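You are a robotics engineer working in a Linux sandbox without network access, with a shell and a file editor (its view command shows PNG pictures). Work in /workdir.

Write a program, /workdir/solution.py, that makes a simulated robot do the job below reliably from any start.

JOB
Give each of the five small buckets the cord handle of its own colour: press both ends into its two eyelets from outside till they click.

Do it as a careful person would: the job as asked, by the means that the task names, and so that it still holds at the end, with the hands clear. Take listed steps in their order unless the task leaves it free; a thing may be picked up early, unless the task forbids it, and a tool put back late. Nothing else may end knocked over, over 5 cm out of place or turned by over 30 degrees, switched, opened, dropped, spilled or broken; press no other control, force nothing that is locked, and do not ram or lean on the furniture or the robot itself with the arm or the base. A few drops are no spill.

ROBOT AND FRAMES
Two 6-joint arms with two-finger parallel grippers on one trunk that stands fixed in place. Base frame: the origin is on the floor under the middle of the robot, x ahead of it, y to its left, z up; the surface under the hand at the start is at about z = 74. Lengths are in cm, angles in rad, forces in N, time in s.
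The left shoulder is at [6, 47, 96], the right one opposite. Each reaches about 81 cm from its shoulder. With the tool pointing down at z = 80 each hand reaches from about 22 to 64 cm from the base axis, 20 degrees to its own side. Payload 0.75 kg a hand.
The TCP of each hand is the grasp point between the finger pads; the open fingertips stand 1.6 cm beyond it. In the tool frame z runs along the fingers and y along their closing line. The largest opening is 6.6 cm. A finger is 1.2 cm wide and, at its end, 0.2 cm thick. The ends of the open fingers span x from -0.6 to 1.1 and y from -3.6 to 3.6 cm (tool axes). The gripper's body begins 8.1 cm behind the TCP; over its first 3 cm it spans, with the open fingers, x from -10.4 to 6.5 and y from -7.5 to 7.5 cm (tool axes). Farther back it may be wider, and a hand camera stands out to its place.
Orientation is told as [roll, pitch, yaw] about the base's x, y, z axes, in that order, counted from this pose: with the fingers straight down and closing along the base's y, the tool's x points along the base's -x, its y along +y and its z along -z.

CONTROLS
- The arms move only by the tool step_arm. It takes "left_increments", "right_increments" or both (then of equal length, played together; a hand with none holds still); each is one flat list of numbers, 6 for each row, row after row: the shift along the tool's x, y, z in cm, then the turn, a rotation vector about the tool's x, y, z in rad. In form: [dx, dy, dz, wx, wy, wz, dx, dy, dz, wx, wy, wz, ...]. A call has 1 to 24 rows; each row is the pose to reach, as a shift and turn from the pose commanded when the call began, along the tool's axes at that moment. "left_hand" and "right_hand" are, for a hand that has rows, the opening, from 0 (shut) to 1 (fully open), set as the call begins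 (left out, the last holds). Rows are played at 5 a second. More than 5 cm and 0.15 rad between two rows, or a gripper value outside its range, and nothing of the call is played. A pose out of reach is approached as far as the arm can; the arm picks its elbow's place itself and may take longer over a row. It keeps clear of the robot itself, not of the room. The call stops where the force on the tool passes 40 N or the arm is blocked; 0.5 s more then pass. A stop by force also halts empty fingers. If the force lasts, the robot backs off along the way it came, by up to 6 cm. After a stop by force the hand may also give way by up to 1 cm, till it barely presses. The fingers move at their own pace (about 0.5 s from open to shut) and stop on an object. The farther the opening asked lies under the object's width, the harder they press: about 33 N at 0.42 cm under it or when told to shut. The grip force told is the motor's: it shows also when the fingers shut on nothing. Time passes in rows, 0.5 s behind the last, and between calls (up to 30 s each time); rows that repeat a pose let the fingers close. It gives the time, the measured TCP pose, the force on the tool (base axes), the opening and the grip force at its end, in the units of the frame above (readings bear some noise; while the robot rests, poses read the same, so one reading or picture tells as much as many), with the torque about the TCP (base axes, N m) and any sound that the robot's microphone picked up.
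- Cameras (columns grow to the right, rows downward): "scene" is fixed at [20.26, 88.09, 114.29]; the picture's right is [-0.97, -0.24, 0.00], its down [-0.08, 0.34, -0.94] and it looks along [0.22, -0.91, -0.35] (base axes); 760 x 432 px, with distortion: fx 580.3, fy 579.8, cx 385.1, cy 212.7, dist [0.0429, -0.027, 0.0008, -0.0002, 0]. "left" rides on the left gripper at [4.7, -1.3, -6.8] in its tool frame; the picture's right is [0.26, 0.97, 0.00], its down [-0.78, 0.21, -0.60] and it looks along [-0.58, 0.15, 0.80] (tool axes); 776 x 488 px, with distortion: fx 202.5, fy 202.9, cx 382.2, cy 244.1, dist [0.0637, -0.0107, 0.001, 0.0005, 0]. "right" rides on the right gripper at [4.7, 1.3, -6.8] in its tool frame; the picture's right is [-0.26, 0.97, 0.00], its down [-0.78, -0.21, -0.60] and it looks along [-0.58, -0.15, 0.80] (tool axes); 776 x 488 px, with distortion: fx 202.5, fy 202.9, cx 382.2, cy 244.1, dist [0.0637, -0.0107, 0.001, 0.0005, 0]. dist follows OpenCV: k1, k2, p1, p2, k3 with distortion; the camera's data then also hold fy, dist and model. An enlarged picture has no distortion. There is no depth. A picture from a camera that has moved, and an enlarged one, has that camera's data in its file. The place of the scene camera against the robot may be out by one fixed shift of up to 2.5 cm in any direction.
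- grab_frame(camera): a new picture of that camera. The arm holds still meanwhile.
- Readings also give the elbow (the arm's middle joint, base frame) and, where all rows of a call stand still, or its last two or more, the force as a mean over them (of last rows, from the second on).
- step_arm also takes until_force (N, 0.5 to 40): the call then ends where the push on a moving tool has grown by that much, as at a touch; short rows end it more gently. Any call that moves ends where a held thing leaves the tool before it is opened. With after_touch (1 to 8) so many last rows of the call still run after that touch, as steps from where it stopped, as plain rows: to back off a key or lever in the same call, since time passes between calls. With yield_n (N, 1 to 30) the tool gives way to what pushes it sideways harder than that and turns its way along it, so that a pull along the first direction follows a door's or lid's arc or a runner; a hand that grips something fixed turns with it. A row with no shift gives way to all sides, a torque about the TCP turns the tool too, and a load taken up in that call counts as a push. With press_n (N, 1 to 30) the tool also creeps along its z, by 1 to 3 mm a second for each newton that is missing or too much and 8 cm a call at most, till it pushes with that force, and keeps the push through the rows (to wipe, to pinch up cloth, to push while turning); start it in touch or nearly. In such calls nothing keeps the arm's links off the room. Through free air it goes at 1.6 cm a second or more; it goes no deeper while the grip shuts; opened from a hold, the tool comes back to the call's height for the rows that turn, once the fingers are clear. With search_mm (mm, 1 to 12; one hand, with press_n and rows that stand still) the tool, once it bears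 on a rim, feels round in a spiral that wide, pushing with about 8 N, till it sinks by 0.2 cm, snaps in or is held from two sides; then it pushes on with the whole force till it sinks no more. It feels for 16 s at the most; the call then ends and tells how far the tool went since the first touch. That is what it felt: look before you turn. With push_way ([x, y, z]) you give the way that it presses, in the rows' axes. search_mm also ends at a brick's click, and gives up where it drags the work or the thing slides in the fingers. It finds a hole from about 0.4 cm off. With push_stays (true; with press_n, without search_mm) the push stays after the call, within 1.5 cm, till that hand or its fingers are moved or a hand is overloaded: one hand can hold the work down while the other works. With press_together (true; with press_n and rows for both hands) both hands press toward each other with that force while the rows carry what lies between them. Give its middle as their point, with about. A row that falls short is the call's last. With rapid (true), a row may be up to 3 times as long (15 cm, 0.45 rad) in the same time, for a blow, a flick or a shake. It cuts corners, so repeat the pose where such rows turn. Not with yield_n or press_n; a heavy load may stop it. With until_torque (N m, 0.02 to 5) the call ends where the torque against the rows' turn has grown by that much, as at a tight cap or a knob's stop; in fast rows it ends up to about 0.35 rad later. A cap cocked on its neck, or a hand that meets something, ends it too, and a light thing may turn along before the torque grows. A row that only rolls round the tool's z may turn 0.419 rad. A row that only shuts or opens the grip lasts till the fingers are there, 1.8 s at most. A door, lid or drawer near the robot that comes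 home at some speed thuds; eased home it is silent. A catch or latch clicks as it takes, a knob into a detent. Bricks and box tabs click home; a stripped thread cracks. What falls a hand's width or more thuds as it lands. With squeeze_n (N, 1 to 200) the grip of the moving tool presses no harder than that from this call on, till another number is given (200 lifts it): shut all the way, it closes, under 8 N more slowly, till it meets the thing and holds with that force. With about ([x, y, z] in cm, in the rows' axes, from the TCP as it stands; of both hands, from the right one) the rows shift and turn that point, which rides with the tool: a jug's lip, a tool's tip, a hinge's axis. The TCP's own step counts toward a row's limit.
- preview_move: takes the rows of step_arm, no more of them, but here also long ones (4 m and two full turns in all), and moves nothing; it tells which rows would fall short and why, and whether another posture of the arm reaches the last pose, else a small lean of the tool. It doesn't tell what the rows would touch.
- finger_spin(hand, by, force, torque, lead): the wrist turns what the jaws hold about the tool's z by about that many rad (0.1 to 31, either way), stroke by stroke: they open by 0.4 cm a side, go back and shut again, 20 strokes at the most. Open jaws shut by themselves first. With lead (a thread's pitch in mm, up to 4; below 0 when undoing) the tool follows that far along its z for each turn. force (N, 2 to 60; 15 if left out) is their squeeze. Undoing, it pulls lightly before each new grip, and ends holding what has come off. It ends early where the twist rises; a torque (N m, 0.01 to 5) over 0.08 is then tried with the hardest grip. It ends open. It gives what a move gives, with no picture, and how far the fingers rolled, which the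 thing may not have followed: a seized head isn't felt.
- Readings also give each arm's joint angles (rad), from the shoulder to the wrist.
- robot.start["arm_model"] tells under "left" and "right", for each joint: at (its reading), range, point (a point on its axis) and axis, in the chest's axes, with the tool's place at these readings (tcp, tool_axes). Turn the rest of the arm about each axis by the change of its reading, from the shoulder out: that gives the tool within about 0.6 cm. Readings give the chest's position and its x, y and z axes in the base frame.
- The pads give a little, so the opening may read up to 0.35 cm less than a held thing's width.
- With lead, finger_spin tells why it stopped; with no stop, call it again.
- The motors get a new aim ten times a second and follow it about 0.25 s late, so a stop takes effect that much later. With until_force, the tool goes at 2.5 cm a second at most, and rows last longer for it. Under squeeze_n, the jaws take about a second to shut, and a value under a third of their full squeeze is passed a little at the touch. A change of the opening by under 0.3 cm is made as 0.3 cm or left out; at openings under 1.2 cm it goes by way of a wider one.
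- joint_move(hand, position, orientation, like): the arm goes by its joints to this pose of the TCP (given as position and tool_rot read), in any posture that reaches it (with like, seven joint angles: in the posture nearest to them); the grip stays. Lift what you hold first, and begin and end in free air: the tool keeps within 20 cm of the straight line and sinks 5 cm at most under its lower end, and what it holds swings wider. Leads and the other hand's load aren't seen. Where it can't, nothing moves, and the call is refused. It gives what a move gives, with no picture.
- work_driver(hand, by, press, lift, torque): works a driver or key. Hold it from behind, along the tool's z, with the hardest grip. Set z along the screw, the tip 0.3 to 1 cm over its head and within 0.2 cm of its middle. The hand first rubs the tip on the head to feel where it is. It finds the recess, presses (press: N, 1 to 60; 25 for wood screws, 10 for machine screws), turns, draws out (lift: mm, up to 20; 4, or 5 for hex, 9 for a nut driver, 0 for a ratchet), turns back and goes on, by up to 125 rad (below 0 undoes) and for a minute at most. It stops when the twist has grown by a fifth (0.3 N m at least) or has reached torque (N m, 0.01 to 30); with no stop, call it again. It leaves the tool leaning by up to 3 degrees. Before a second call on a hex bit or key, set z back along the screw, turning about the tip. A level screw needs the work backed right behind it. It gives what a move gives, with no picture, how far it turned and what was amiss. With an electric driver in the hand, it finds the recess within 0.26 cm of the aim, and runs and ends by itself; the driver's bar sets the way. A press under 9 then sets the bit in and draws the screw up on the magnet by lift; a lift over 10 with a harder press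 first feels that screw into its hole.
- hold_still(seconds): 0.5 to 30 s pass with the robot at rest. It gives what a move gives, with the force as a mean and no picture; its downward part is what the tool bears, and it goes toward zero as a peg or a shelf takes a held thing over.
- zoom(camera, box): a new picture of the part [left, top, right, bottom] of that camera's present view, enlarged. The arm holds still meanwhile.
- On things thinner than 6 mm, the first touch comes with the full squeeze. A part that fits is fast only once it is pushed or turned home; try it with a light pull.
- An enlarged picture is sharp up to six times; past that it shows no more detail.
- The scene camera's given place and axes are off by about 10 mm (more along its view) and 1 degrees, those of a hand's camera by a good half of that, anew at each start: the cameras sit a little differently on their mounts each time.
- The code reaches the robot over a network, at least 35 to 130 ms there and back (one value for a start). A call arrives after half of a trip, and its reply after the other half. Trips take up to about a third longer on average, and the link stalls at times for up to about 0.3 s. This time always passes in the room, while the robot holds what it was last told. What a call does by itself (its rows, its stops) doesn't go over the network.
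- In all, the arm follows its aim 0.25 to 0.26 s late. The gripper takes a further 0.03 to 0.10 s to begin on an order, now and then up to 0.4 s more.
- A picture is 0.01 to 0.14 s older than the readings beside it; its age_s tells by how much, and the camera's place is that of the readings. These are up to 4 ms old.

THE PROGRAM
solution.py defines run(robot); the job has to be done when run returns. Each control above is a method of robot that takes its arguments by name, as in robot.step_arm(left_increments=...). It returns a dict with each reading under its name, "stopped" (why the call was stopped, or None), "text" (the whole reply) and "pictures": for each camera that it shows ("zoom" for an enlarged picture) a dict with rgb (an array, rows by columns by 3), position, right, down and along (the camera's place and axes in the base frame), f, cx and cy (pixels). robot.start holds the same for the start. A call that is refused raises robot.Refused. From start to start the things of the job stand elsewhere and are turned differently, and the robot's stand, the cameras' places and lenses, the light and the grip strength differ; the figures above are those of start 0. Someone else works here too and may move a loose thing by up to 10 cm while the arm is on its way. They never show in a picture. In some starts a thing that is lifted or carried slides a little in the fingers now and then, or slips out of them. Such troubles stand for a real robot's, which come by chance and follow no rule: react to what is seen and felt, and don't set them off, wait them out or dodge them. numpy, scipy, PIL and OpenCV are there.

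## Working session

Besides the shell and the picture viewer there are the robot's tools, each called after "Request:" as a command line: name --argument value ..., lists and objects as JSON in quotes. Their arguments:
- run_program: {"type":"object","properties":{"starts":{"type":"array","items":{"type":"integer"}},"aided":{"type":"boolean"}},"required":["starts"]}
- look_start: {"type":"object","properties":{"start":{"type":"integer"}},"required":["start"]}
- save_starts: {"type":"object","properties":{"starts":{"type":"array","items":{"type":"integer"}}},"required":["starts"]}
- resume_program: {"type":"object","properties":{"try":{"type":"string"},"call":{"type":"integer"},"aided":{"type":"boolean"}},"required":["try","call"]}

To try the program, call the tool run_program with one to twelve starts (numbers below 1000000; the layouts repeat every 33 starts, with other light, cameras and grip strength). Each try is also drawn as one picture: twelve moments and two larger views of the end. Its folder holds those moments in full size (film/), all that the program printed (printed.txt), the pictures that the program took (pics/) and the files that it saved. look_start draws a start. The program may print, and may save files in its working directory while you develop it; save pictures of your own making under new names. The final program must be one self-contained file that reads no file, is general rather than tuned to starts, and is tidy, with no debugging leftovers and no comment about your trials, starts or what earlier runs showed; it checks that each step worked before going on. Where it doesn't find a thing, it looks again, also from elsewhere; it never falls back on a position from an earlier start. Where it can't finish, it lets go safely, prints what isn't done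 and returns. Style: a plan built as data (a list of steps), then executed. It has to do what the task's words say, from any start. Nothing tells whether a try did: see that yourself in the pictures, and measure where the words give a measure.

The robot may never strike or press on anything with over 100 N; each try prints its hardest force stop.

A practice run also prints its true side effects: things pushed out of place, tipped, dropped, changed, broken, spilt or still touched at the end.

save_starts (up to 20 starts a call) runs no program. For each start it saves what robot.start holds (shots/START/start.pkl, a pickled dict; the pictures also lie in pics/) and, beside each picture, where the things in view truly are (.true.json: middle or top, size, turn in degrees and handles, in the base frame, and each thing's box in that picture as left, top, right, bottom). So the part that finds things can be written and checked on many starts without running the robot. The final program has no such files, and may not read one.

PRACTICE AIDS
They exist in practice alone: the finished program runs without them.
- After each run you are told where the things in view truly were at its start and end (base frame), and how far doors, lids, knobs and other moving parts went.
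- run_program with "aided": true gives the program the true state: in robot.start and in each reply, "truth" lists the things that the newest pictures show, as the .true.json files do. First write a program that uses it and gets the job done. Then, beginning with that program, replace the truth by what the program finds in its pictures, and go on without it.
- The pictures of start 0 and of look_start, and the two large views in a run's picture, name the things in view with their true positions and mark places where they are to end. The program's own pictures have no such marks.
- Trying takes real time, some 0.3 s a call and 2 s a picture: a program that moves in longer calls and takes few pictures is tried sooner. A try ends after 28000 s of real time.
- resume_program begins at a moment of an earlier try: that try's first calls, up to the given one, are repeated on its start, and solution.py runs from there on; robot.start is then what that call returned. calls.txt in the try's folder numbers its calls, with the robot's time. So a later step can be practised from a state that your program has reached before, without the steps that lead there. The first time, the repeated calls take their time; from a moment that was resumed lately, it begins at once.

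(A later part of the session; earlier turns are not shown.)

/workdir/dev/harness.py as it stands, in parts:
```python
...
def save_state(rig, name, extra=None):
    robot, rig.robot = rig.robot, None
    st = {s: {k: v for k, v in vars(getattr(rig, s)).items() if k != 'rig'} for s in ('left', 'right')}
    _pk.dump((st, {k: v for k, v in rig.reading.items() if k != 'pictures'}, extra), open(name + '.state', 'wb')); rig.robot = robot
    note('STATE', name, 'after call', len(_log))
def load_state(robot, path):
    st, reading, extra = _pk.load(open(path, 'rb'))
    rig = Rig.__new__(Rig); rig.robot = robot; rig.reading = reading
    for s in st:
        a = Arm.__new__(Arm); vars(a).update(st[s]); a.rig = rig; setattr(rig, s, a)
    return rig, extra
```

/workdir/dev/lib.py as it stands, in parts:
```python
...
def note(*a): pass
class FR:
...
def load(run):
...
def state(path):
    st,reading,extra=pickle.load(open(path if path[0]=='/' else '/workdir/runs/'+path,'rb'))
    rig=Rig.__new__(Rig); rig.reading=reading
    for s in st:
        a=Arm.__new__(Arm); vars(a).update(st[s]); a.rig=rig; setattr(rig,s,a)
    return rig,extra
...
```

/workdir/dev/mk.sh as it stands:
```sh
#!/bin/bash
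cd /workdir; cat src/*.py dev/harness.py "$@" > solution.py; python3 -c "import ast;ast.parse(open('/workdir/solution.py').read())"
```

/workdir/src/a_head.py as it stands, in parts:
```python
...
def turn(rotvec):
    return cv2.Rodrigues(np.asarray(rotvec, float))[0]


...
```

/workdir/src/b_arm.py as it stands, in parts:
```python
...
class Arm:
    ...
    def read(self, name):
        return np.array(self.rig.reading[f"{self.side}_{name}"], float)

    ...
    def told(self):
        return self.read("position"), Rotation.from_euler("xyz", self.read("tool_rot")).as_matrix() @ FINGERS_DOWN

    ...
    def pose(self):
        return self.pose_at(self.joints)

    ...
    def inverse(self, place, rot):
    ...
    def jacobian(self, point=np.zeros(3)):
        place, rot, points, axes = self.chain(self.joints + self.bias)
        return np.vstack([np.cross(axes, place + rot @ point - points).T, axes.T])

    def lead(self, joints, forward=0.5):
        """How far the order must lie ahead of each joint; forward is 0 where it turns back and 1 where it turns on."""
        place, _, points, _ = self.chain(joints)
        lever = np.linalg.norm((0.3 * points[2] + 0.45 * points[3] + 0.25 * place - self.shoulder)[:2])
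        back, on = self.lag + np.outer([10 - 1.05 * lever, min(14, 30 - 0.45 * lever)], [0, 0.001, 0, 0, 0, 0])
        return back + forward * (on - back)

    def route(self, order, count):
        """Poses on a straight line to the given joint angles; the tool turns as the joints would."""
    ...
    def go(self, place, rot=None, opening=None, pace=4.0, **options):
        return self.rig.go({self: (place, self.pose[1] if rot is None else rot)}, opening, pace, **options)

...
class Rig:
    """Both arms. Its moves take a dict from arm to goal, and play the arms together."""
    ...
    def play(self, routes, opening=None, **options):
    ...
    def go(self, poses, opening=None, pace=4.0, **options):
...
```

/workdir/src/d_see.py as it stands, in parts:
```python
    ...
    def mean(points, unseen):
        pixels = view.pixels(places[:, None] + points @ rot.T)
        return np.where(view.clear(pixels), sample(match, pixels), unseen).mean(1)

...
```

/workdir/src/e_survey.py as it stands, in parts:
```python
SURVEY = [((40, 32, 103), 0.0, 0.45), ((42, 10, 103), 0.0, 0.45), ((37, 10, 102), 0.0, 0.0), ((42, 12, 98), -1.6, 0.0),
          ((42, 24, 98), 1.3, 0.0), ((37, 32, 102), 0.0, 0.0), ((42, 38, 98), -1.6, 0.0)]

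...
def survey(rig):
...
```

View /workdir/dev/m.jpg

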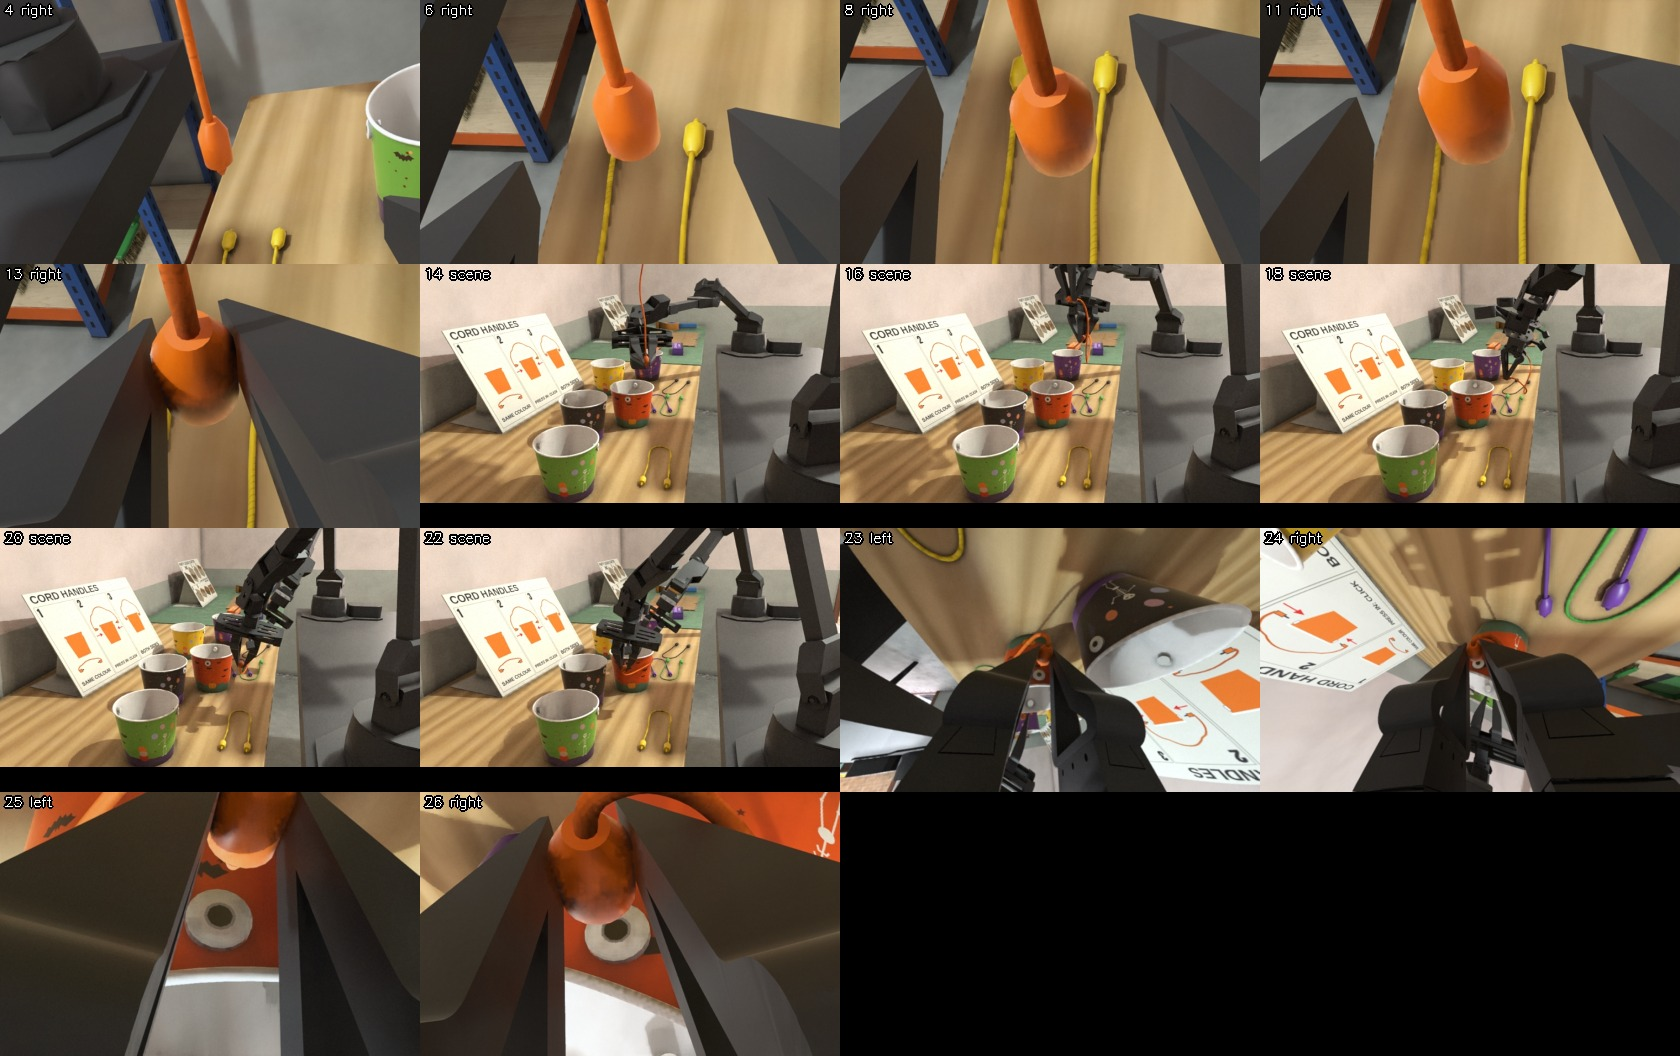

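```bash
cd /workdir/dev; cat > jl.py <<'E'
from lib import *
run,st,side,lo,hi=sys.argv[1:6]
rig,_=state(st) if st.endswith('state') else (Rig(FR(dict(load(run)['start'],pictures=pickle.load(open('/workdir/shots/0/start.pkl','rb'))['pictures']))),0); d=load(run)
for e in d['log']:
    if e['call'] not in('step_arm','hold_still'): continue
    rig.reading=e; a=getattr(rig,side); inc=e['args'].get(side+'_increments')
    if inc: p,r=a.aim; a.aim=(p+r@inc[-6:-3],r@turn(inc[-3:]))
    if e['stopped']: a.aim=a.told
    if int(lo)<=e['i']<=int(hi): q=a.joints; print(e['i'],len(inc or [])//6,q,((a.inverse(*a.aim)-q)*1000).round(0),a.read('contact_force'),(a.aim[0]-a.told[0]).round(2))
E
python3 jl.py 020_start0 019_start0/s2.state right 1 22;  python3 jl.py 020_start0 019_start0/s2.state left 1 12
```

```text
1 0 [0.723 0.761 1.158 1.532 1.107 1.334] [ 1.  9. -2. 10. -2.  1.] [-3.8 -2.4  0.5] [ 0.06  0.13 -0.32]
2 0 [0.723 0.762 1.158 1.532 1.107 1.334] [ 1.  8. -1. 10. -2.  2.] [-3.2 -3.7  1.1] [ 0.06  0.12 -0.31]
3 0 [0.723 0.763 1.157 1.533 1.107 1.333] [ 1.  7. -1.  8. -2.  3.] [-2.3 -2.1  1.6] [ 0.06  0.09 -0.29]
5 3 [0.864 0.907 0.837 1.283 0.999 1.652] [  1.  13. -12.  -2.  -0.   2.] [-5.1 -5.5  0.9] [ 0.04  0.15 -0.41]
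7 1 [0.916 1.033 0.642 1.229 0.974 1.755] [  1.  27. -36.  -2.   6.  11.] [-4.8 -5.6  0.3] [ 0.07  0.25 -0.42]
9 1 [0.913 1.042 0.65  1.229 0.973 1.746] [ -3. -28.   5.   3.  -8.   0.] [ 5.4  7.2 -0.8] [ 0.3  -0.07  1.83]
10 1 [0.913 1.039 0.651 1.218 0.971 1.756] [ -3. -17. -29.   3.  13.  10.] [-1.2 -0.9 -1.8] [0.08 0.06 2.36]
12 1 [0.913 1.039 0.628 1.213 0.985 1.766] [ -2. -17.  -6.   8.  -1.  -1.] [2.1 1.8 0. ] [0.14 0.01 1.51]
15 11 [1.027 0.745 0.697 0.209 1.457 1.876] [  2. -44.  22.   1.  -2.  -1.] [6.  7.6 1.6] [-0.36 -0.32  1.82]
17 8 [ 1.183  0.421  1.491 -0.347  1.126  1.428] [  3. -31.  11.  -1.  -8. -10.] [ 2.4  5.2 -0.2] [-0.15  0.02  1.17]
19 13 [ 1.136  0.356  1.945 -0.878  0.385  0.344] [ -6. -24.   3.  14. -10. -21.] [ 0.5  5.  -2.2] [0.14 0.1  1.05]
21 7 [ 0.943  0.512  1.737 -0.593  0.307 -0.093] [ -1.  17. -10.  -1.  -2.   1.] [-2.3 -3.1  1.5] [ 0.15  0.14 -0.54]
1 24 [ 1.086  0.076  0.946 -0.732  1.87   2.06 ] [ -3. -19.   8.  -2.  -6.   3.] [ 2.1 -4.4  4.2] [-0.09  0.52  0.5 ]
2 3 [ 1.149  0.039  1.077 -0.886  1.813  2.493] [ -6. -13.  -1.  -2.  -2.  -2.] [ 2.9 -3.7  4.3] [0.02 0.49 0.53]
3 0 [ 1.15   0.039  1.077 -0.889  1.814  2.494] [ -6. -13.  -1.   1.  -3.  -3.] [ 1.5 -4.2  2.1] [0.03 0.46 0.49]
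5 0 [ 1.15   0.038  1.078 -0.888  1.813  2.494] [ -7. -12.  -2.   1.  -3.  -2.] [ 1.4 -2.6  3.1] [0.05 0.45 0.48]
7 0 [ 1.149  0.036  1.08  -0.887  1.812  2.495] [ -6. -10.  -5.  -0.  -1.  -4.] [ 1.2 -2.4  2. ] [0.04 0.41 0.48]
9 0 [ 1.15   0.036  1.08  -0.887  1.812  2.495] [-6. -9. -5. -0. -1. -3.] [ 0.9 -2.7  1.3] [0.05 0.4  0.47]
10 0 [ 1.15   0.036  1.08  -0.887  1.812  2.495] [-6. -9. -4. -0. -1. -3.] [ 1.5 -2.3  2.1] [0.05 0.4  0.46]
12 0 [ 1.15   0.036  1.079 -0.888  1.813  2.494] [-6. -9. -4. -0. -2. -3.] [ 1.1 -1.3  1.8] [0.06 0.39 0.44]
```

```bash
cd /workdir; cat > dev/e5.py <<'E'
def _main(robot):
    rig,(c,held,heldR)=load_state(robot,'/workdir/runs/020_start0/s3.state'); L,R=rig.left,rig.right
    rng=np.random.default_rng(0); out=[]
    rig.go({L:([38,c[1]+9,96],L.pose[1]),R:([38,c[1]-9,96],R.pose[1])})
    home={a:a.pose[0] for a in (L,R)}
    for mode in range(5):
        E=[]
        for k in range(24):
            T={a:home[a]+rng.uniform(-.35,.35,3) for a in (L,R)}; orders={}; goals={}
            for a in T:
                jac=a.jacobian()*[1,0,1,1,1,1]; dq=np.linalg.solve(jac.T@jac+.1*np.eye(6),jac[:3].T@(T[a]-a.pose[0])); goals[a]=a.joints+dq
                orders[a]=goals[a]+a.lead(goals[a],np.clip(dq/.003,-1,1)/2+.5)
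                if mode>=3: orders[a][1]=goals[a][1]-.002
            n=(1,1,4,1,1)[mode]; rep=(0,3,0,0,3)[mode]
            rig.play({a:a.route(orders[a],n)+a.route(orders[a],1)*rep for a in T})
            e=np.r_[L.pose[0]-T[L],R.pose[0]-T[R]]; ej=np.r_[L.joints-goals[L],R.joints-goals[R]]
            rig.reading=robot.hold_still(seconds=1)
            E.append(np.r_[e,np.r_[L.pose[0]-T[L],R.pose[0]-T[R]]-e,ej*1000])
        E=np.array(E); note(mode,'mean',E.mean(0).round(2)); note(mode,'std ',E.std(0).round(2)); out.append(E)
    np.save('E.npy',out)
E
dev/mk.sh dev/e5.py
```

```text
(no output)
```

Request:
resume_program --try "020_start0" --call 82

```text
start 0: the program ran to its end; ended at 469 s after 241 calls; force stops 0; side effects: cord orange a is still touched; cord orange b is still touched; picture: runs/021_start0/film.png
truly, at the start (base frame, cm): cord handle middle [31.6, -5.0, 74.3]; cord end middle [29.0, -13.3, 74.6], turned -2.0 degrees; cord end middle [33.6, -13.5, 74.6], turned 178.0 degrees; cord handle middle [32.6, -22.9, 74.3]; cord end middle [27.8, -30.1, 74.6], turned -16.0 degrees; cord end middle [32.3, -31.6, 74.6], turned 160.0 degrees; cord handle middle [31.4, 12.8, 74.3]; cord end middle [30.3, 21.5, 74.6], turned -6.0 degrees; cord end middle [35.0, 20.8, 74.6], turned 169.0 degrees; cord handle middle [30.3, 25.8, 74.3]; cord end middle [27.6, 34.1, 74.6], turned 4.0 degrees; cord end middle [32.4, 34.3, 74.6], turned 179.0 degrees; cord handle middle [36.1, -9.4, 74.3]; cord end middle [31.4, -2.0, 74.6], turned 18.0 degrees; cord end middle [36.1, -0.6, 74.6], turned -166.0 degrees; small bucket middle [51.1, 17.9, 79.4], turned -99.0 degrees
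truly, at the end (base frame, cm): cord handle middle [31.6, -5.0, 74.3]; cord end middle [29.0, -13.3, 74.6], turned -2.0 degrees; cord end middle [33.6, -13.5, 74.6], turned 178.0 degrees; cord handle middle [32.6, -22.9, 74.3]; cord end middle [27.8, -30.1, 74.6], turned -16.0 degrees; cord end middle [32.3, -31.6, 74.6], turned 160.0 degrees; cord handle middle [38.2, 6.6, 91.8]; cord end middle [38.9, -2.3, 95.3], turned 13.0 degrees; cord end middle [38.7, 15.4, 95.4], turned -9.0 degrees; cord handle middle [30.5, 25.8, 74.3]; cord end middle [27.6, 34.1, 74.6], turned 4.0 degrees; cord end middle [32.5, 34.3, 74.6], turned -179.0 degrees; cord handle middle [36.1, -9.4, 74.3]; cord end middle [31.4, -2.0, 74.6], turned 18.0 degrees; cord end middle [36.1, -0.6, 74.6], turned -166.0 degrees; small bucket middle [41.1, 7.0, 79.4], turned 3.0 degrees
```

```bash
cd /workdir; cat runs/021_start0/log.txt
```

```text
[1] go left [38.  15.5 96. ] err [-0.21  0.05 -0.15] F [-2.5  1.8 -0.4] w 1.12
[1] go right [38.  -2.5 96. ] err [-0.02 -0.27 -0.02] F [ 0.2  0.4 -2.1] w 1.12
[49] 0 mean [ 0.   -0.01  0.01 -0.02 -0.01  0.   -0.    0.01  0.01  0.    0.    0.02  0.15 -0.07  0.27  0.08 -1.12 -0.54  0.45  0.   -0.01 -1.15  0.77  1.84]
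[49] 0 std  [0.06 0.06 0.09 0.07 0.05 0.13 0.05 0.03 0.06 0.03 0.04 0.07 1.34 0.86 3.88 2.15 4.69 2.88 1.73 0.76 4.17 3.99 4.3  5.89]
[97] 1 mean [-0.02  0.01 -0.   -0.01  0.03  0.07  0.01 -0.    0.02 -0.    0.    0.01  0.21 -0.34  0.75 -0.26 -0.47 -0.46  0.98 -0.08 -1.63 -1.83  1.41  0.97]
[97] 1 std  [0.06 0.05 0.09 0.08 0.07 0.13 0.03 0.02 0.04 0.02 0.02 0.04 1.42 0.53 2.99 2.68 3.56 4.18 1.63 0.51 3.4  4.57 4.07 5.18]
[145] 2 mean [-0.01  0.02 -0.03  0.01  0.03  0.09  0.   -0.    0.01 -0.01 -0.01 -0.01 -0.18 -0.21  1.61 -0.27 -1.61 -0.33  0.91 -0.12 -1.86 -4.32  1.6   3.93]
[145] 2 std  [0.05 0.05 0.08 0.07 0.04 0.08 0.03 0.03 0.06 0.03 0.03 0.06 1.27 0.62 2.92 2.94 3.14 3.92 1.31 0.63 2.82 5.23 3.59 5.73]
[193] 3 mean [ 0.01  0.01  0.   -0.01  0.02  0.06  0.    0.    0.    0.   -0.    0.01 -0.26 -0.28  0.49 -0.23 -0.82 -0.8   0.8  -0.08 -1.25 -3.25  1.51  3.81]
[193] 3 std  [0.05 0.05 0.07 0.07 0.05 0.1  0.03 0.03 0.05 0.04 0.04 0.09 1.5  0.67 2.56 2.74 3.51 4.26 1.44 0.71 3.2  5.79 3.64 6.99]
[241] 4 mean [ 0.03 -0.02  0.06  0.01  0.04  0.09  0.   -0.    0.01 -0.   -0.   -0.01 -0.27  0.06 -1.6   0.35  0.4  -1.6   0.66  0.03 -2.08 -2.28  1.22  2.59]
[241] 4 std  [0.06 0.06 0.07 0.06 0.09 0.13 0.02 0.03 0.04 0.01 0.03 0.04 1.75 0.66 2.46 3.73 3.15 5.03 1.5  0.52 3.54 5.87 3.19 7.03]
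```

```bash
cd /workdir; python3 - <<'E'
s=open('src/e_survey.py').read()
s=s.replace("((42, 38, 98), -1.6, 0.0)]","((42, 38, 98), -1.6, 0.0), ((37, 50, 102), 0.0, 0.0)]")
open('src/e_survey.py','w').write(s)
E
cat > dev/e6.py <<'E'
def _main(robot):
    rig=Rig(robot); B=survey(rig); save_state(rig,'s1',B)
E
dev/mk.sh dev/e6.py
```

```text
(no output)
```

Request:
run_program --starts '[3,29,30,31,17,22,5,8,13,20,35,43]'

```text
start 3: the program ran to its end; ended at 56 s after 36 calls; force stops 0; side effects: none; picture: runs/022_start3/film.png
truly, at the start (base frame, cm): cord handle middle [32.2, 7.9, 74.3]; cord end middle [29.6, 0.0, 74.6], turned -17.0 degrees; cord end middle [34.9, -0.8, 74.6], turned 10.0 degrees; cord handle middle [28.9, -21.4, 74.3]; cord end middle [28.1, -30.0, 74.6], turned 13.0 degrees; cord end middle [32.8, -29.1, 74.6], turned -172.0 degrees; cord handle middle [29.0, 16.0, 74.5]; cord end middle [29.6, 24.3, 74.6], turned -24.0 degrees; cord end middle [35.7, 16.6, 74.6], turned -140.0 degrees; cord handle middle [32.4, 51.0, 74.3]; cord end middle [30.0, 59.3, 74.6], turned 2.0 degrees; cord end middle [34.8, 59.3, 74.6], turned 178.0 degrees; cord handle middle [22.9, 7.9, 74.3]; cord end middle [24.7, 17.3, 74.6], turned -26.0 degrees; cord end middle [28.3, 13.4, 74.6], turned 160.0 degrees; small bucket middle [47.7, -4.1, 79.4], turned -73.0 degrees
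truly, at the end (base frame, cm): cord handle middle [32.2, 7.9, 74.3]; cord end middle [29.6, 0.0, 74.6], turned -17.0 degrees; cord end middle [34.9, -0.8, 74.6], turned 10.0 degrees; cord handle middle [28.9, -21.4, 74.3]; cord end middle [28.1, -30.0, 74.6], turned 13.0 degrees; cord end middle [32.8, -29.1, 74.6], turned -172.0 degrees; cord handle middle [29.0, 16.0, 74.5]; cord end middle [29.6, 24.3, 74.6], turned -24.0 degrees; cord end middle [35.7, 16.6, 74.6], turned -140.0 degrees; cord handle middle [32.4, 51.0, 74.3]; cord end middle [30.0, 59.3, 74.6], turned 2.0 degrees; cord end middle [34.8, 59.3, 74.6], turned 178.0 degrees; cord handle middle [22.9, 7.9, 74.3]; cord end middle [24.7, 17.3, 74.6], turned -26.0 degrees; cord end middle [28.3, 13.4, 74.6], turned 160.0 degrees; small bucket middle [43.3, 49.5, 79.4], turned -94.0 degrees

start 29: the program ran to its end; ended at 58 s after 36 calls; force stops 0; side effects: none; picture: runs/022_start29/film.png
truly, at the start (base frame, cm): cord handle middle [53.0, -29.4, 76.3]; cord end middle [49.8, -33.7, 74.6], turned -5.0 degrees; cord end middle [54.6, -34.2, 74.6], turned -6.0 degrees; cord handle middle [37.1, -37.3, 74.3]; cord end middle [36.1, -45.9, 74.6], turned 12.0 degrees; cord end middle [40.9, -45.2, 74.6], turned -173.0 degrees; cord handle middle [32.3, 3.7, 74.3]; cord end middle [28.5, 11.6, 74.6], turned 12.0 degrees; cord end middle [33.2, 12.4, 74.6], turned -172.0 degrees; cord handle middle [34.0, 28.0, 74.3]; cord end middle [30.0, 35.7, 74.6], turned 14.0 degrees; cord end middle [34.7, 36.7, 74.6], turned -171.0 degrees; cord handle middle [36.3, -19.6, 74.3]; cord end middle [36.0, -10.9, 74.6], turned -12.0 degrees; cord end middle [40.7, -12.0, 74.6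], turned 164.0 degrees; small bucket middle [52.2, 11.8, 79.4], turned -88.0 degrees
truly, at the end (base frame, cm): cord handle middle [53.0, -29.4, 76.3]; cord end middle [49.8, -33.7, 74.6], turned -5.0 degrees; cord end middle [54.6, -34.2, 74.6], turned -6.0 degrees; cord handle middle [37.1, -37.3, 74.3]; cord end middle [36.1, -45.9, 74.6], turned 12.0 degrees; cord end middle [40.9, -45.2, 74.6], turned -173.0 degrees; cord handle middle [32.3, 3.7, 74.3]; cord end middle [28.5, 11.6, 74.6], turned 12.0 degrees; cord end middle [33.2, 12.4, 74.6], turned -172.0 degrees; cord handle middle [34.0, 28.0, 74.3]; cord end middle [30.0, 35.7, 74.6], turned 14.0 degrees; cord end middle [34.7, 36.7, 74.6], turned -171.0 degrees; cord handle middle [36.3, -19.6, 74.3]; cord end middle [36.0, -10.9, 74.6], turned -12.0 degrees; cord end middle [40.7, -12.0, 74.6], turned 164.0 degrees; small bucket middle [47.3, 30.7, 79.4], turned -50.0 degrees

start 30: the program ran to its end; ended at 59 s after 36 calls; force stops 0; side effects: none; picture: runs/022_start30/film.png
truly, at the start (base frame, cm): cord handle middle [44.6, -21.3, 74.3]; cord end middle [44.5, -29.1, 74.6], turned 1.0 degrees; cord end middle [49.1, -29.0, 74.6], turned -179.0 degrees; cord handle middle [33.8, -25.1, 74.3]; cord end middle [30.7, -33.2, 74.6], turned -3.0 degrees; cord end middle [35.4, -33.6, 74.6], turned 173.0 degrees; cord handle middle [43.5, 5.4, 74.3]; cord end middle [41.7, 12.3, 74.6], turned 26.0 degrees; cord end middle [46.0, 14.3, 74.6], turned -163.0 degrees; cord handle middle [39.3, 35.3, 74.3]; cord end middle [40.9, 43.8, 74.6], turned -24.0 degrees; cord end middle [45.2, 41.6, 74.6], turned 151.0 degrees; cord handle middle [34.2, -9.3, 74.3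]; cord end middle [29.7, -1.8, 74.6], turned 17.0 degrees; cord end middle [34.4, -0.6, 74.6], turned -168.0 degrees; small bucket middle [55.3, 15.7, 79.4], turned -86.0 degrees
truly, at the end (base frame, cm): cord handle middle [44.6, -21.3, 74.3]; cord end middle [44.5, -29.1, 74.6], turned 1.0 degrees; cord end middle [49.1, -29.0, 74.6], turned -179.0 degrees; cord handle middle [33.8, -25.1, 74.3]; cord end middle [30.7, -33.2, 74.6], turned -3.0 degrees; cord end middle [35.4, -33.6, 74.6], turned 173.0 degrees; cord handle middle [43.5, 5.4, 74.3]; cord end middle [41.7, 12.3, 74.6], turned 26.0 degrees; cord end middle [46.0, 14.3, 74.6], turned -163.0 degrees; cord handle middle [39.3, 35.3, 74.3]; cord end middle [40.9, 43.8, 74.6], turned -24.0 degrees; cord end middle [45.2, 41.6, 74.6], turned 151.0 degrees; cord handle middle [34.2, -9.3, 74.3]; cord end middle [29.7, -1.8, 74.6], turned 17.0 degrees; cord end middle [34.4, -0.6, 74.6], turned -168.0 degrees; small bucket middle [46.9, -39.9, 79.4], turned -116.0 degrees

start 31: the program ran to its end; ended at 55 s after 36 calls; force stops 0; side effects: none; picture: runs/022_start31/film.png
truly, at the start (base frame, cm): cord handle middle [37.9, 7.8, 74.3]; cord end middle [37.2, -1.4, 74.6], turned 38.0 degrees; cord end middle [41.0, 1.4, 74.6], turned -145.0 degrees; cord handle middle [29.7, -7.6, 74.3]; cord end middle [27.4, -16.0, 74.6], turned 2.0 degrees; cord end middle [32.2, -15.9, 74.6], turned 179.0 degrees; cord handle middle [39.1, 18.5, 74.3]; cord end middle [41.2, 26.2, 74.6], turned -33.0 degrees; cord end middle [45.1, 23.4, 74.6], turned 144.0 degrees; cord handle middle [39.4, 41.8, 74.3]; cord end middle [36.7, 50.1, 74.6], turned 4.0 degrees; cord end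 middle [41.5, 50.3, 74.6], turned 180.0 degrees; cord handle middle [31.8, 3.9, 74.3]; cord end middle [30.5, 11.2, 74.6], turned 13.0 degrees; cord end middle [35.3, 12.1, 74.6], turned 19.0 degrees; small bucket middle [56.9, -2.5, 79.4], turned -74.0 degrees
truly, at the end (base frame, cm): cord handle middle [37.9, 7.8, 74.3]; cord end middle [37.2, -1.4, 74.6], turned 38.0 degrees; cord end middle [41.0, 1.4, 74.6], turned -145.0 degrees; cord handle middle [29.7, -7.6, 74.3]; cord end middle [27.4, -16.0, 74.6], turned 2.0 degrees; cord end middle [32.2, -15.9, 74.6], turned 179.0 degrees; cord handle middle [39.1, 18.5, 74.3]; cord end middle [41.2, 26.2, 74.6], turned -33.0 degrees; cord end middle [45.1, 23.4, 74.6], turned 144.0 degrees; cord handle middle [39.4, 41.8, 74.3]; cord end middle [36.7, 50.1, 74.6], turned 4.0 degrees; cord end middle [41.5, 50.3, 74.6], turned 180.0 degrees; cord handle middle [31.8, 3.9, 74.3]; cord end middle [30.5, 11.2, 74.6], turned 13.0 degrees; cord end middle [35.3, 12.1, 74.6], turned 19.0 degrees; small bucket middle [53.8, -25.4, 79.4], turned -79.0 degrees

start 17: the program ran to its end; ended at 56 s after 36 calls; force stops 0; side effects: none; picture: runs/022_start17/film.png
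truly, at the start (base frame, cm): cord handle middle [39.5, -10.1, 74.3]; cord end middle [33.9, -16.8, 74.6], turned -21.0 degrees; cord end middle [38.3, -18.7, 74.6], turned 155.0 degrees; cord handle middle [35.8, -34.7, 74.3]; cord end middle [35.9, -43.4, 74.6], turned 18.0 degrees; cord handle middle [42.5, 9.9, 74.3]; cord end middle [39.6, 16.9, 74.6], turned 27.0 degrees; cord end middle [43.9, 19.1, 74.6], turned -158.0 degrees; cord handle middle [35.5, 35.2, 74.3]; cord end middle [29.2, 41.3, 74.6], turned 32.0 degrees; cord end middle [33.4, 43.7, 74.6], turned -152.0 degrees; cord handle middle [25.7, 7.9, 74.1]; cord end middle [28.6, 16.1, 74.6], turned -36.0 degrees; cord end middle [32.5, 13.3, 74.6], turned -36.0 degrees; small bucket middle [44.2, 39.2, 79.4], turned -70.0 degrees; small bucket middle [51.5, 3.0, 79.4], turned -86.0 degrees
truly, at the end (base frame, cm): cord handle middle [39.5, -10.1, 74.3]; cord end middle [33.9, -16.8, 74.6], turned -21.0 degrees; cord end middle [38.3, -18.7, 74.6], turned 155.0 degrees; cord handle middle [35.8, -34.7, 74.3]; cord end middle [35.9, -43.4, 74.6], turned 18.0 degrees; cord end middle [40.5, -42.0, 74.6], turned -166.0 degrees; cord handle middle [42.5, 9.9, 74.3]; cord end middle [39.6, 16.9, 74.6], turned 27.0 degrees; cord end middle [43.9, 19.1, 74.6], turned -158.0 degrees; cord handle middle [35.5, 35.2, 74.3]; cord end middle [29.2, 41.3, 74.6], turned 32.0 degrees; cord end middle [33.4, 43.7, 74.6], turned -152.0 degrees; cord handle middle [25.7, 7.9, 74.1]; cord end middle [28.6, 16.1, 74.6], turned -36.0 degrees; cord end middle [32.5, 13.3, 74.6], turned -36.0 degrees; small bucket middle [44.2, 39.2, 79.4], turned -70.0 degrees

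start 22: the program ran to its end; ended at 57 s after 36 calls; force stops 0; side effects: none; picture: runs/022_start22/film.png
truly, at the start (base frame, cm): cord handle middle [36.7, -8.9, 74.3]; cord end middle [32.6, -17.2, 74.6], turned 7.0 degrees; cord end middle [37.3, -16.6, 74.6], turned -174.0 degrees; cord handle middle [38.7, -43.1, 74.3]; cord end middle [41.8, -51.2, 74.6], turned 39.0 degrees; cord end middle [45.6, -48.3, 74.6], turned -145.0 degrees; cord handle middle [27.2, 4.8, 74.2]; cord end middle [30.5, 12.8, 74.6], turned -39.0 degrees; cord end middle [34.2, 9.8, 74.6], turned -39.0 degrees; cord handle middle [39.6, 36.4, 74.2]; cord end middle [41.2, 41.9, 74.6], turned 13.0 degrees; cord handle middle [31.1, -11.1, 74.3]; cord end middle [29.8, -4.0, 74.6], turned 21.0 degrees; cord end middle [34.4, -2.4, 74.6], turned -177.0 degrees; small bucket middle [42.9, 30.8, 79.4], turned -89.0 degrees; small bucket middle [56.1, 14.9, 79.4], turned -77.0 degrees
truly, at the end (base frame, cm): cord handle middle [36.7, -8.9, 74.3]; cord end middle [32.6, -17.2, 74.6], turned 7.0 degrees; cord end middle [37.3, -16.6, 74.6], turned -174.0 degrees; cord handle middle [38.7, -43.1, 74.3]; cord end middle [41.8, -51.2, 74.6], turned 39.0 degrees; cord end middle [45.6, -48.3, 74.6], turned -145.0 degrees; cord handle middle [27.2, 4.8, 74.2]; cord end middle [34.2, 9.8, 74.6], turned -39.0 degrees; cord handle middle [39.6, 36.4, 74.2]; cord end middle [41.2, 41.9, 74.6], turned 13.0 degrees; cord end middle [45.9, 42.9, 74.6], turned 172.0 degrees; cord handle middle [31.1, -11.1, 74.3]; cord end middle [29.8, -4.0, 74.6], turned 21.0 degrees; cord end middle [34.4, -2.4, 74.6], turned -177.0 degrees; small bucket middle [42.9, 30.8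, 79.4], turned -89.0 degrees; small bucket middle [62.3, -34.1, 79.4], turned -88.0 degrees

start 5: the program ran to its end; ended at 59 s after 36 calls; force stops 0; side effects: none; picture: runs/022_start5/film.png
truly, at the start (base frame, cm): cord handle middle [35.1, -16.3, 74.3]; cord end middle [35.6, -25.0, 74.6], turned 22.0 degrees; cord end middle [40.2, -23.4, 74.6], turned -163.0 degrees; cord handle middle [28.5, -35.0, 74.3]; cord end middle [30.5, -43.5, 74.6], turned 31.0 degrees; cord end middle [34.7, -41.2, 74.6], turned -153.0 degrees; cord handle middle [36.4, 18.0, 74.3]; cord end middle [34.1, 25.9, 74.6], turned 172.0 degrees; cord end middle [37.6, 26.6, 74.6], turned -172.0 degrees; cord handle middle [29.7, 27.2, 74.3]; cord end middle [27.6, 35.7, 74.6], turned -3.0 degrees; cord end middle [32.6, 35.5, 74.6], turned 177.0 degrees; cord handle middle [40.5, -6.6, 74.3]; cord end middle [36.1, 0.9, 74.6], turned 17.0 degrees; cord end middle [40.7, 2.1, 74.6], turned -168.0 degrees; small bucket middle [51.5, -11.2, 79.4], turned -88.0 degrees
truly, at the end (base frame, cm): cord handle middle [35.1, -16.3, 74.3]; cord end middle [35.6, -25.0, 74.6], turned 22.0 degrees; cord end middle [40.2, -23.4, 74.6], turned -163.0 degrees; cord handle middle [28.5, -35.0, 74.3]; cord end middle [30.5, -43.5, 74.6], turned 31.0 degrees; cord end middle [34.7, -41.2, 74.6], turned -153.0 degrees; cord handle middle [36.4, 18.0, 74.3]; cord end middle [34.1, 25.9, 74.6], turned 172.0 degrees; cord end middle [37.6, 26.6, 74.6], turned -172.0 degrees; cord handle middle [29.7, 27.2, 74.3]; cord end middle [27.6, 35.7, 74.6], turned -3.0 degrees; cord end middle [32.6, 35.5, 74.6], turned 177.0 degrees; cord handle middle [40.5, -6.6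, 74.3]; cord end middle [36.1, 0.9, 74.6], turned 17.0 degrees; cord end middle [40.7, 2.1, 74.6], turned -168.0 degrees; small bucket middle [44.7, 40.8, 79.4], turned -65.0 degrees

start 8: the program ran to its end; ended at 59 s after 36 calls; force stops 0; side effects: none; picture: runs/022_start8/film.png
truly, at the start (base frame, cm): cord handle middle [39.4, -11.7, 74.3]; cord end middle [34.4, -18.8, 74.6], turned -19.0 degrees; cord end middle [38.9, -20.4, 74.6], turned -153.0 degrees; cord handle middle [31.1, -27.2, 74.2]; cord end middle [32.8, -35.8, 74.6], turned -152.0 degrees; cord end middle [37.1, -33.6, 74.6], turned -152.0 degrees; cord handle middle [42.7, 9.4, 74.3]; cord end middle [39.7, 17.5, 74.6], turned 7.0 degrees; cord end middle [44.5, 17.9, 74.6], turned -178.0 degrees; cord handle middle [37.9, 36.0, 74.3]; cord end middle [34.2, 42.9, 74.6], turned 30.0 degrees; cord end middle [38.4, 45.2, 74.6], turned -155.0 degrees; cord handle middle [40.3, -13.1, 74.3]; cord end middle [39.4, -4.4, 74.6], turned -11.0 degrees; cord end middle [44.3, -5.3, 74.6], turned 169.0 degrees; small bucket middle [55.2, 14.1, 79.4], turned -91.0 degrees
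truly, at the end (base frame, cm): cord handle middle [39.4, -11.7, 74.3]; cord end middle [34.4, -18.8, 74.6], turned -19.0 degrees; cord end middle [38.9, -20.4, 74.6], turned -153.0 degrees; cord handle middle [31.1, -27.2, 74.2]; cord end middle [32.8, -35.8, 74.6], turned -152.0 degrees; cord end middle [37.1, -33.6, 74.6], turned -152.0 degrees; cord handle middle [42.7, 9.4, 74.3]; cord end middle [39.7, 17.5, 74.6], turned 7.0 degrees; cord end middle [44.5, 17.9, 74.6], turned -178.0 degrees; cord handle middle [37.9, 36.0, 74.3]; cord end middle [34.2, 42.9, 74.6], turned 30.0 degrees; cord end middle [38.4, 45.2, 74.6], turned -155.0 degrees; cord handle middle [40.3, -13.1, 74.3]; cord end middle [39.4, -4.4, 74.6], turned -11.0 degrees; cord end middle [44.3, -5.3, 74.6], turned 169.0 degrees; small bucket middle [47.5, 32.2, 79.4], turned -91.0 degrees

start 13: the program ran to its end; ended at 58 s after 36 calls; force stops 0; side effects: none; picture: runs/022_start13/film.png
truly, at the start (base frame, cm): cord handle middle [37.5, -10.6, 74.4]; cord end middle [31.0, -13.0, 74.6], turned 175.0 degrees; cord end middle [36.2, -12.7, 74.7], turned -163.0 degrees; cord handle middle [33.9, -26.0, 74.3]; cord end middle [33.3, -34.7, 74.6], turned 14.0 degrees; cord end middle [38.0, -33.7, 74.6], turned -170.0 degrees; cord handle middle [39.2, 9.3, 74.3]; cord end middle [36.3, 17.5, 74.6], turned 6.0 degrees; cord end middle [41.1, 17.8, 74.6], turned -179.0 degrees; cord handle middle [34.4, 43.1, 74.3]; cord end middle [35.8, 51.7, 74.6], turned -23.0 degrees; cord end middle [40.1, 49.7, 74.6], turned 153.0 degrees; cord handle middle [38.9, -9.0, 74.3]; cord end middle [32.7, -3.6, 74.6], turned -154.0 degrees; cord end middle [35.9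, -0.5, 74.6], turned 35.0 degrees; small bucket middle [52.4, -12.1, 79.4], turned -80.0 degrees
truly, at the end (base frame, cm): cord handle middle [37.5, -10.6, 74.4]; cord end middle [31.0, -13.0, 74.6], turned 175.0 degrees; cord end middle [36.2, -12.7, 74.7], turned -163.0 degrees; cord handle middle [33.9, -26.0, 74.3]; cord end middle [33.3, -34.7, 74.6], turned 14.0 degrees; cord end middle [38.0, -33.7, 74.6], turned -170.0 degrees; cord handle middle [39.2, 9.3, 74.3]; cord end middle [36.3, 17.5, 74.6], turned 6.0 degrees; cord end middle [41.1, 17.8, 74.6], turned -179.0 degrees; cord handle middle [34.4, 43.1, 74.3]; cord end middle [35.8, 51.7, 74.6], turned -23.0 degrees; cord end middle [40.1, 49.7, 74.6], turned 153.0 degrees; cord handle middle [38.9, -9.0, 74.3]; cord end middle [32.7, -3.6, 74.6], turned -154.0 degrees; cord end middle [35.9, -0.5, 74.6], turned 35.0 degrees; small bucket middle [51.4, 40.8, 79.4], turned -53.0 degrees

start 20: the program ran to its end; ended at 58 s after 36 calls; force stops 0; side effects: none; picture: runs/022_start20/film.png
truly, at the start (base frame, cm): cord handle middle [35.9, -5.6, 74.3]; cord end middle [37.4, -14.2, 74.6], turned 28.0 degrees; cord end middle [41.7, -12.1, 74.6], turned -156.0 degrees; cord handle middle [42.8, -38.7, 74.3]; cord end middle [43.2, -45.8, 74.6], turned -5.0 degrees; cord end middle [47.9, -46.4, 74.6], turned 172.0 degrees; cord handle middle [46.2, 18.9, 74.3]; cord end middle [41.9, 25.5, 74.6], turned 33.0 degrees; cord end middle [46.0, 28.0, 74.6], turned -151.0 degrees; cord handle middle [38.7, 30.5, 74.3]; cord end middle [36.9, 39.0, 74.6], turned -2.0 degrees; cord end middle [41.7, 38.6, 74.6], turned 173.0 degrees; cord handle middle [45.0,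 -7.4, 74.3]; cord end middle [39.6, -0.6, 74.6], turned 24.0 degrees; cord end middle [44.1, 1.2, 74.6], turned -160.0 degrees; small bucket middle [56.2, 16.9, 79.4], turned -98.0 degrees
truly, at the end (base frame, cm): cord handle middle [35.9, -5.6, 74.3]; cord end middle [37.4, -14.2, 74.6], turned 28.0 degrees; cord end middle [41.7, -12.1, 74.6], turned -156.0 degrees; cord handle middle [42.8, -38.7, 74.3]; cord end middle [43.2, -45.8, 74.6], turned -5.0 degrees; cord end middle [47.9, -46.4, 74.6], turned 172.0 degrees; cord handle middle [46.2, 18.9, 74.3]; cord end middle [41.9, 25.5, 74.6], turned 33.0 degrees; cord end middle [46.0, 28.0, 74.6], turned -151.0 degrees; cord handle middle [38.7, 30.5, 74.3]; cord end middle [36.9, 39.0, 74.6], turned -2.0 degrees; cord end middle [41.7, 38.6, 74.6], turned 173.0 degrees; cord handle middle [45.0, -7.4, 74.3]; cord end middle [39.6, -0.6, 74.6], turned 24.0 degrees; cord end middle [44.1, 1.2, 74.6], turned -160.0 degrees; small bucket middle [48.9, -36.0, 79.4], turned -88.0 degrees

start 35: the program ran to its end; ended at 57 s after 36 calls; force stops 0; side effects: none; picture: runs/022_start35/film.png
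truly, at the start (base frame, cm): cord handle middle [30.8, 1.7, 74.3]; cord end middle [22.7, -2.8, 74.6], turned -20.0 degrees; cord end middle [27.2, -4.4, 74.6], turned 158.0 degrees; cord handle middle [27.7, -15.9, 74.3]; cord end middle [26.9, -24.6, 74.6], turned 13.0 degrees; cord end middle [31.6, -23.7, 74.6], turned -171.0 degrees; cord handle middle [35.1, 11.8, 74.3]; cord end middle [30.3, 19.0, 74.6], turned 20.0 degrees; cord end middle [34.9, 20.5, 74.6], turned -164.0 degrees; cord handle middle [30.0, 27.8, 74.3]; cord end middle [30.5, 36.5, 74.6], turned -18.0 degrees; cord end middle [35.0, 34.9, 74.6], turned 159.0 degrees; cord handle middle [23.2, 3.9, 74.3]; cord end middle [24.7, 12.5, 74.6], turned -27.0 degrees; cord end middle [29.2, 10.2, 74.6], turned 153.0 degrees; small bucket middle [53.0, -10.1, 79.4], turned -84.0 degrees
truly, at the end (base frame, cm): cord handle middle [30.8, 1.7, 74.3]; cord end middle [22.7, -2.8, 74.6], turned -20.0 degrees; cord end middle [27.2, -4.4, 74.6], turned 158.0 degrees; cord handle middle [27.7, -15.9, 74.3]; cord end middle [26.9, -24.6, 74.6], turned 13.0 degrees; cord end middle [31.6, -23.7, 74.6], turned -171.0 degrees; cord handle middle [35.1, 11.8, 74.3]; cord end middle [30.3, 19.0, 74.6], turned 20.0 degrees; cord end middle [34.9, 20.5, 74.6], turned -164.0 degrees; cord handle middle [30.0, 27.8, 74.3]; cord end middle [30.5, 36.5, 74.6], turned -18.0 degrees; cord end middle [35.0, 34.9, 74.6], turned 159.0 degrees; cord handle middle [23.2, 3.9, 74.3]; cord end middle [24.7, 12.5, 74.6], turned -27.0 degrees; cord end middle [29.2, 10.2, 74.6], turned 153.0 degrees; small bucket middle [50.3, 41.8, 79.4], turned -69.0 degrees

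start 43: the program ran to its end; ended at 57 s after 36 calls; force stops 0; side effects: none; picture: runs/022_start43/film.png
truly, at the start (base frame, cm): cord handle middle [33.2, -12.2, 74.3]; cord end middle [34.9, -20.6, 74.7], turned 33.0 degrees; cord end middle [39.6, -18.4, 74.6], turned 26.0 degrees; cord handle middle [38.6, -18.8, 74.7]; cord end middle [31.9, -16.7, 74.7], turned 26.0 degrees; cord end middle [40.2, -27.5, 74.6], turned 12.0 degrees; cord handle middle [50.8, 8.0, 74.2]; cord end middle [52.2, 14.7, 74.6], turned 2.0 degrees; cord end middle [57.0, 14.9, 74.6], turned 152.0 degrees; cord handle middle [35.8, 28.3, 74.3]; cord end middle [34.4, 36.9, 74.6], turned -5.0 degrees; cord end middle [39.2, 36.3, 74.6], turned 170.0 degrees; cord handle middle [36.5, -3.5, 74.3]; cord end middle [33.5, 4.6, 74.6], turned 8.0 degrees; cord end middle [38.3, 5.0, 74.6], turned -179.0 degrees; small bucket middle [55.6, -11.7, 79.4], turned -89.0 degrees
truly, at the end (base frame, cm): cord handle middle [33.2, -12.2, 74.3]; cord end middle [34.9, -20.6, 74.7], turned 33.0 degrees; cord end middle [39.6, -18.4, 74.6], turned 26.0 degrees; cord handle middle [38.6, -18.8, 74.7]; cord end middle [31.9, -16.7, 74.7], turned 26.0 degrees; cord end middle [40.2, -27.5, 74.6], turned 12.0 degrees; cord handle middle [50.8, 8.0, 74.2]; cord end middle [52.2, 14.7, 74.6], turned 2.0 degrees; cord end middle [57.0, 14.9, 74.6], turned 152.0 degrees; cord handle middle [35.8, 28.3, 74.3]; cord end middle [34.4, 36.9, 74.6], turned -5.0 degrees; cord end middle [39.2, 36.3, 74.6], turned 170.0 degrees; cord handle middle [36.5, -3.5, 74.3]; cord end middle [33.5, 4.6, 74.6], turned 8.0 degrees; cord end middle [38.3, 5.0, 74.6], turned -179.0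 degrees; small bucket middle [51.1, 40.7, 79.4], turned -52.0 degrees
```

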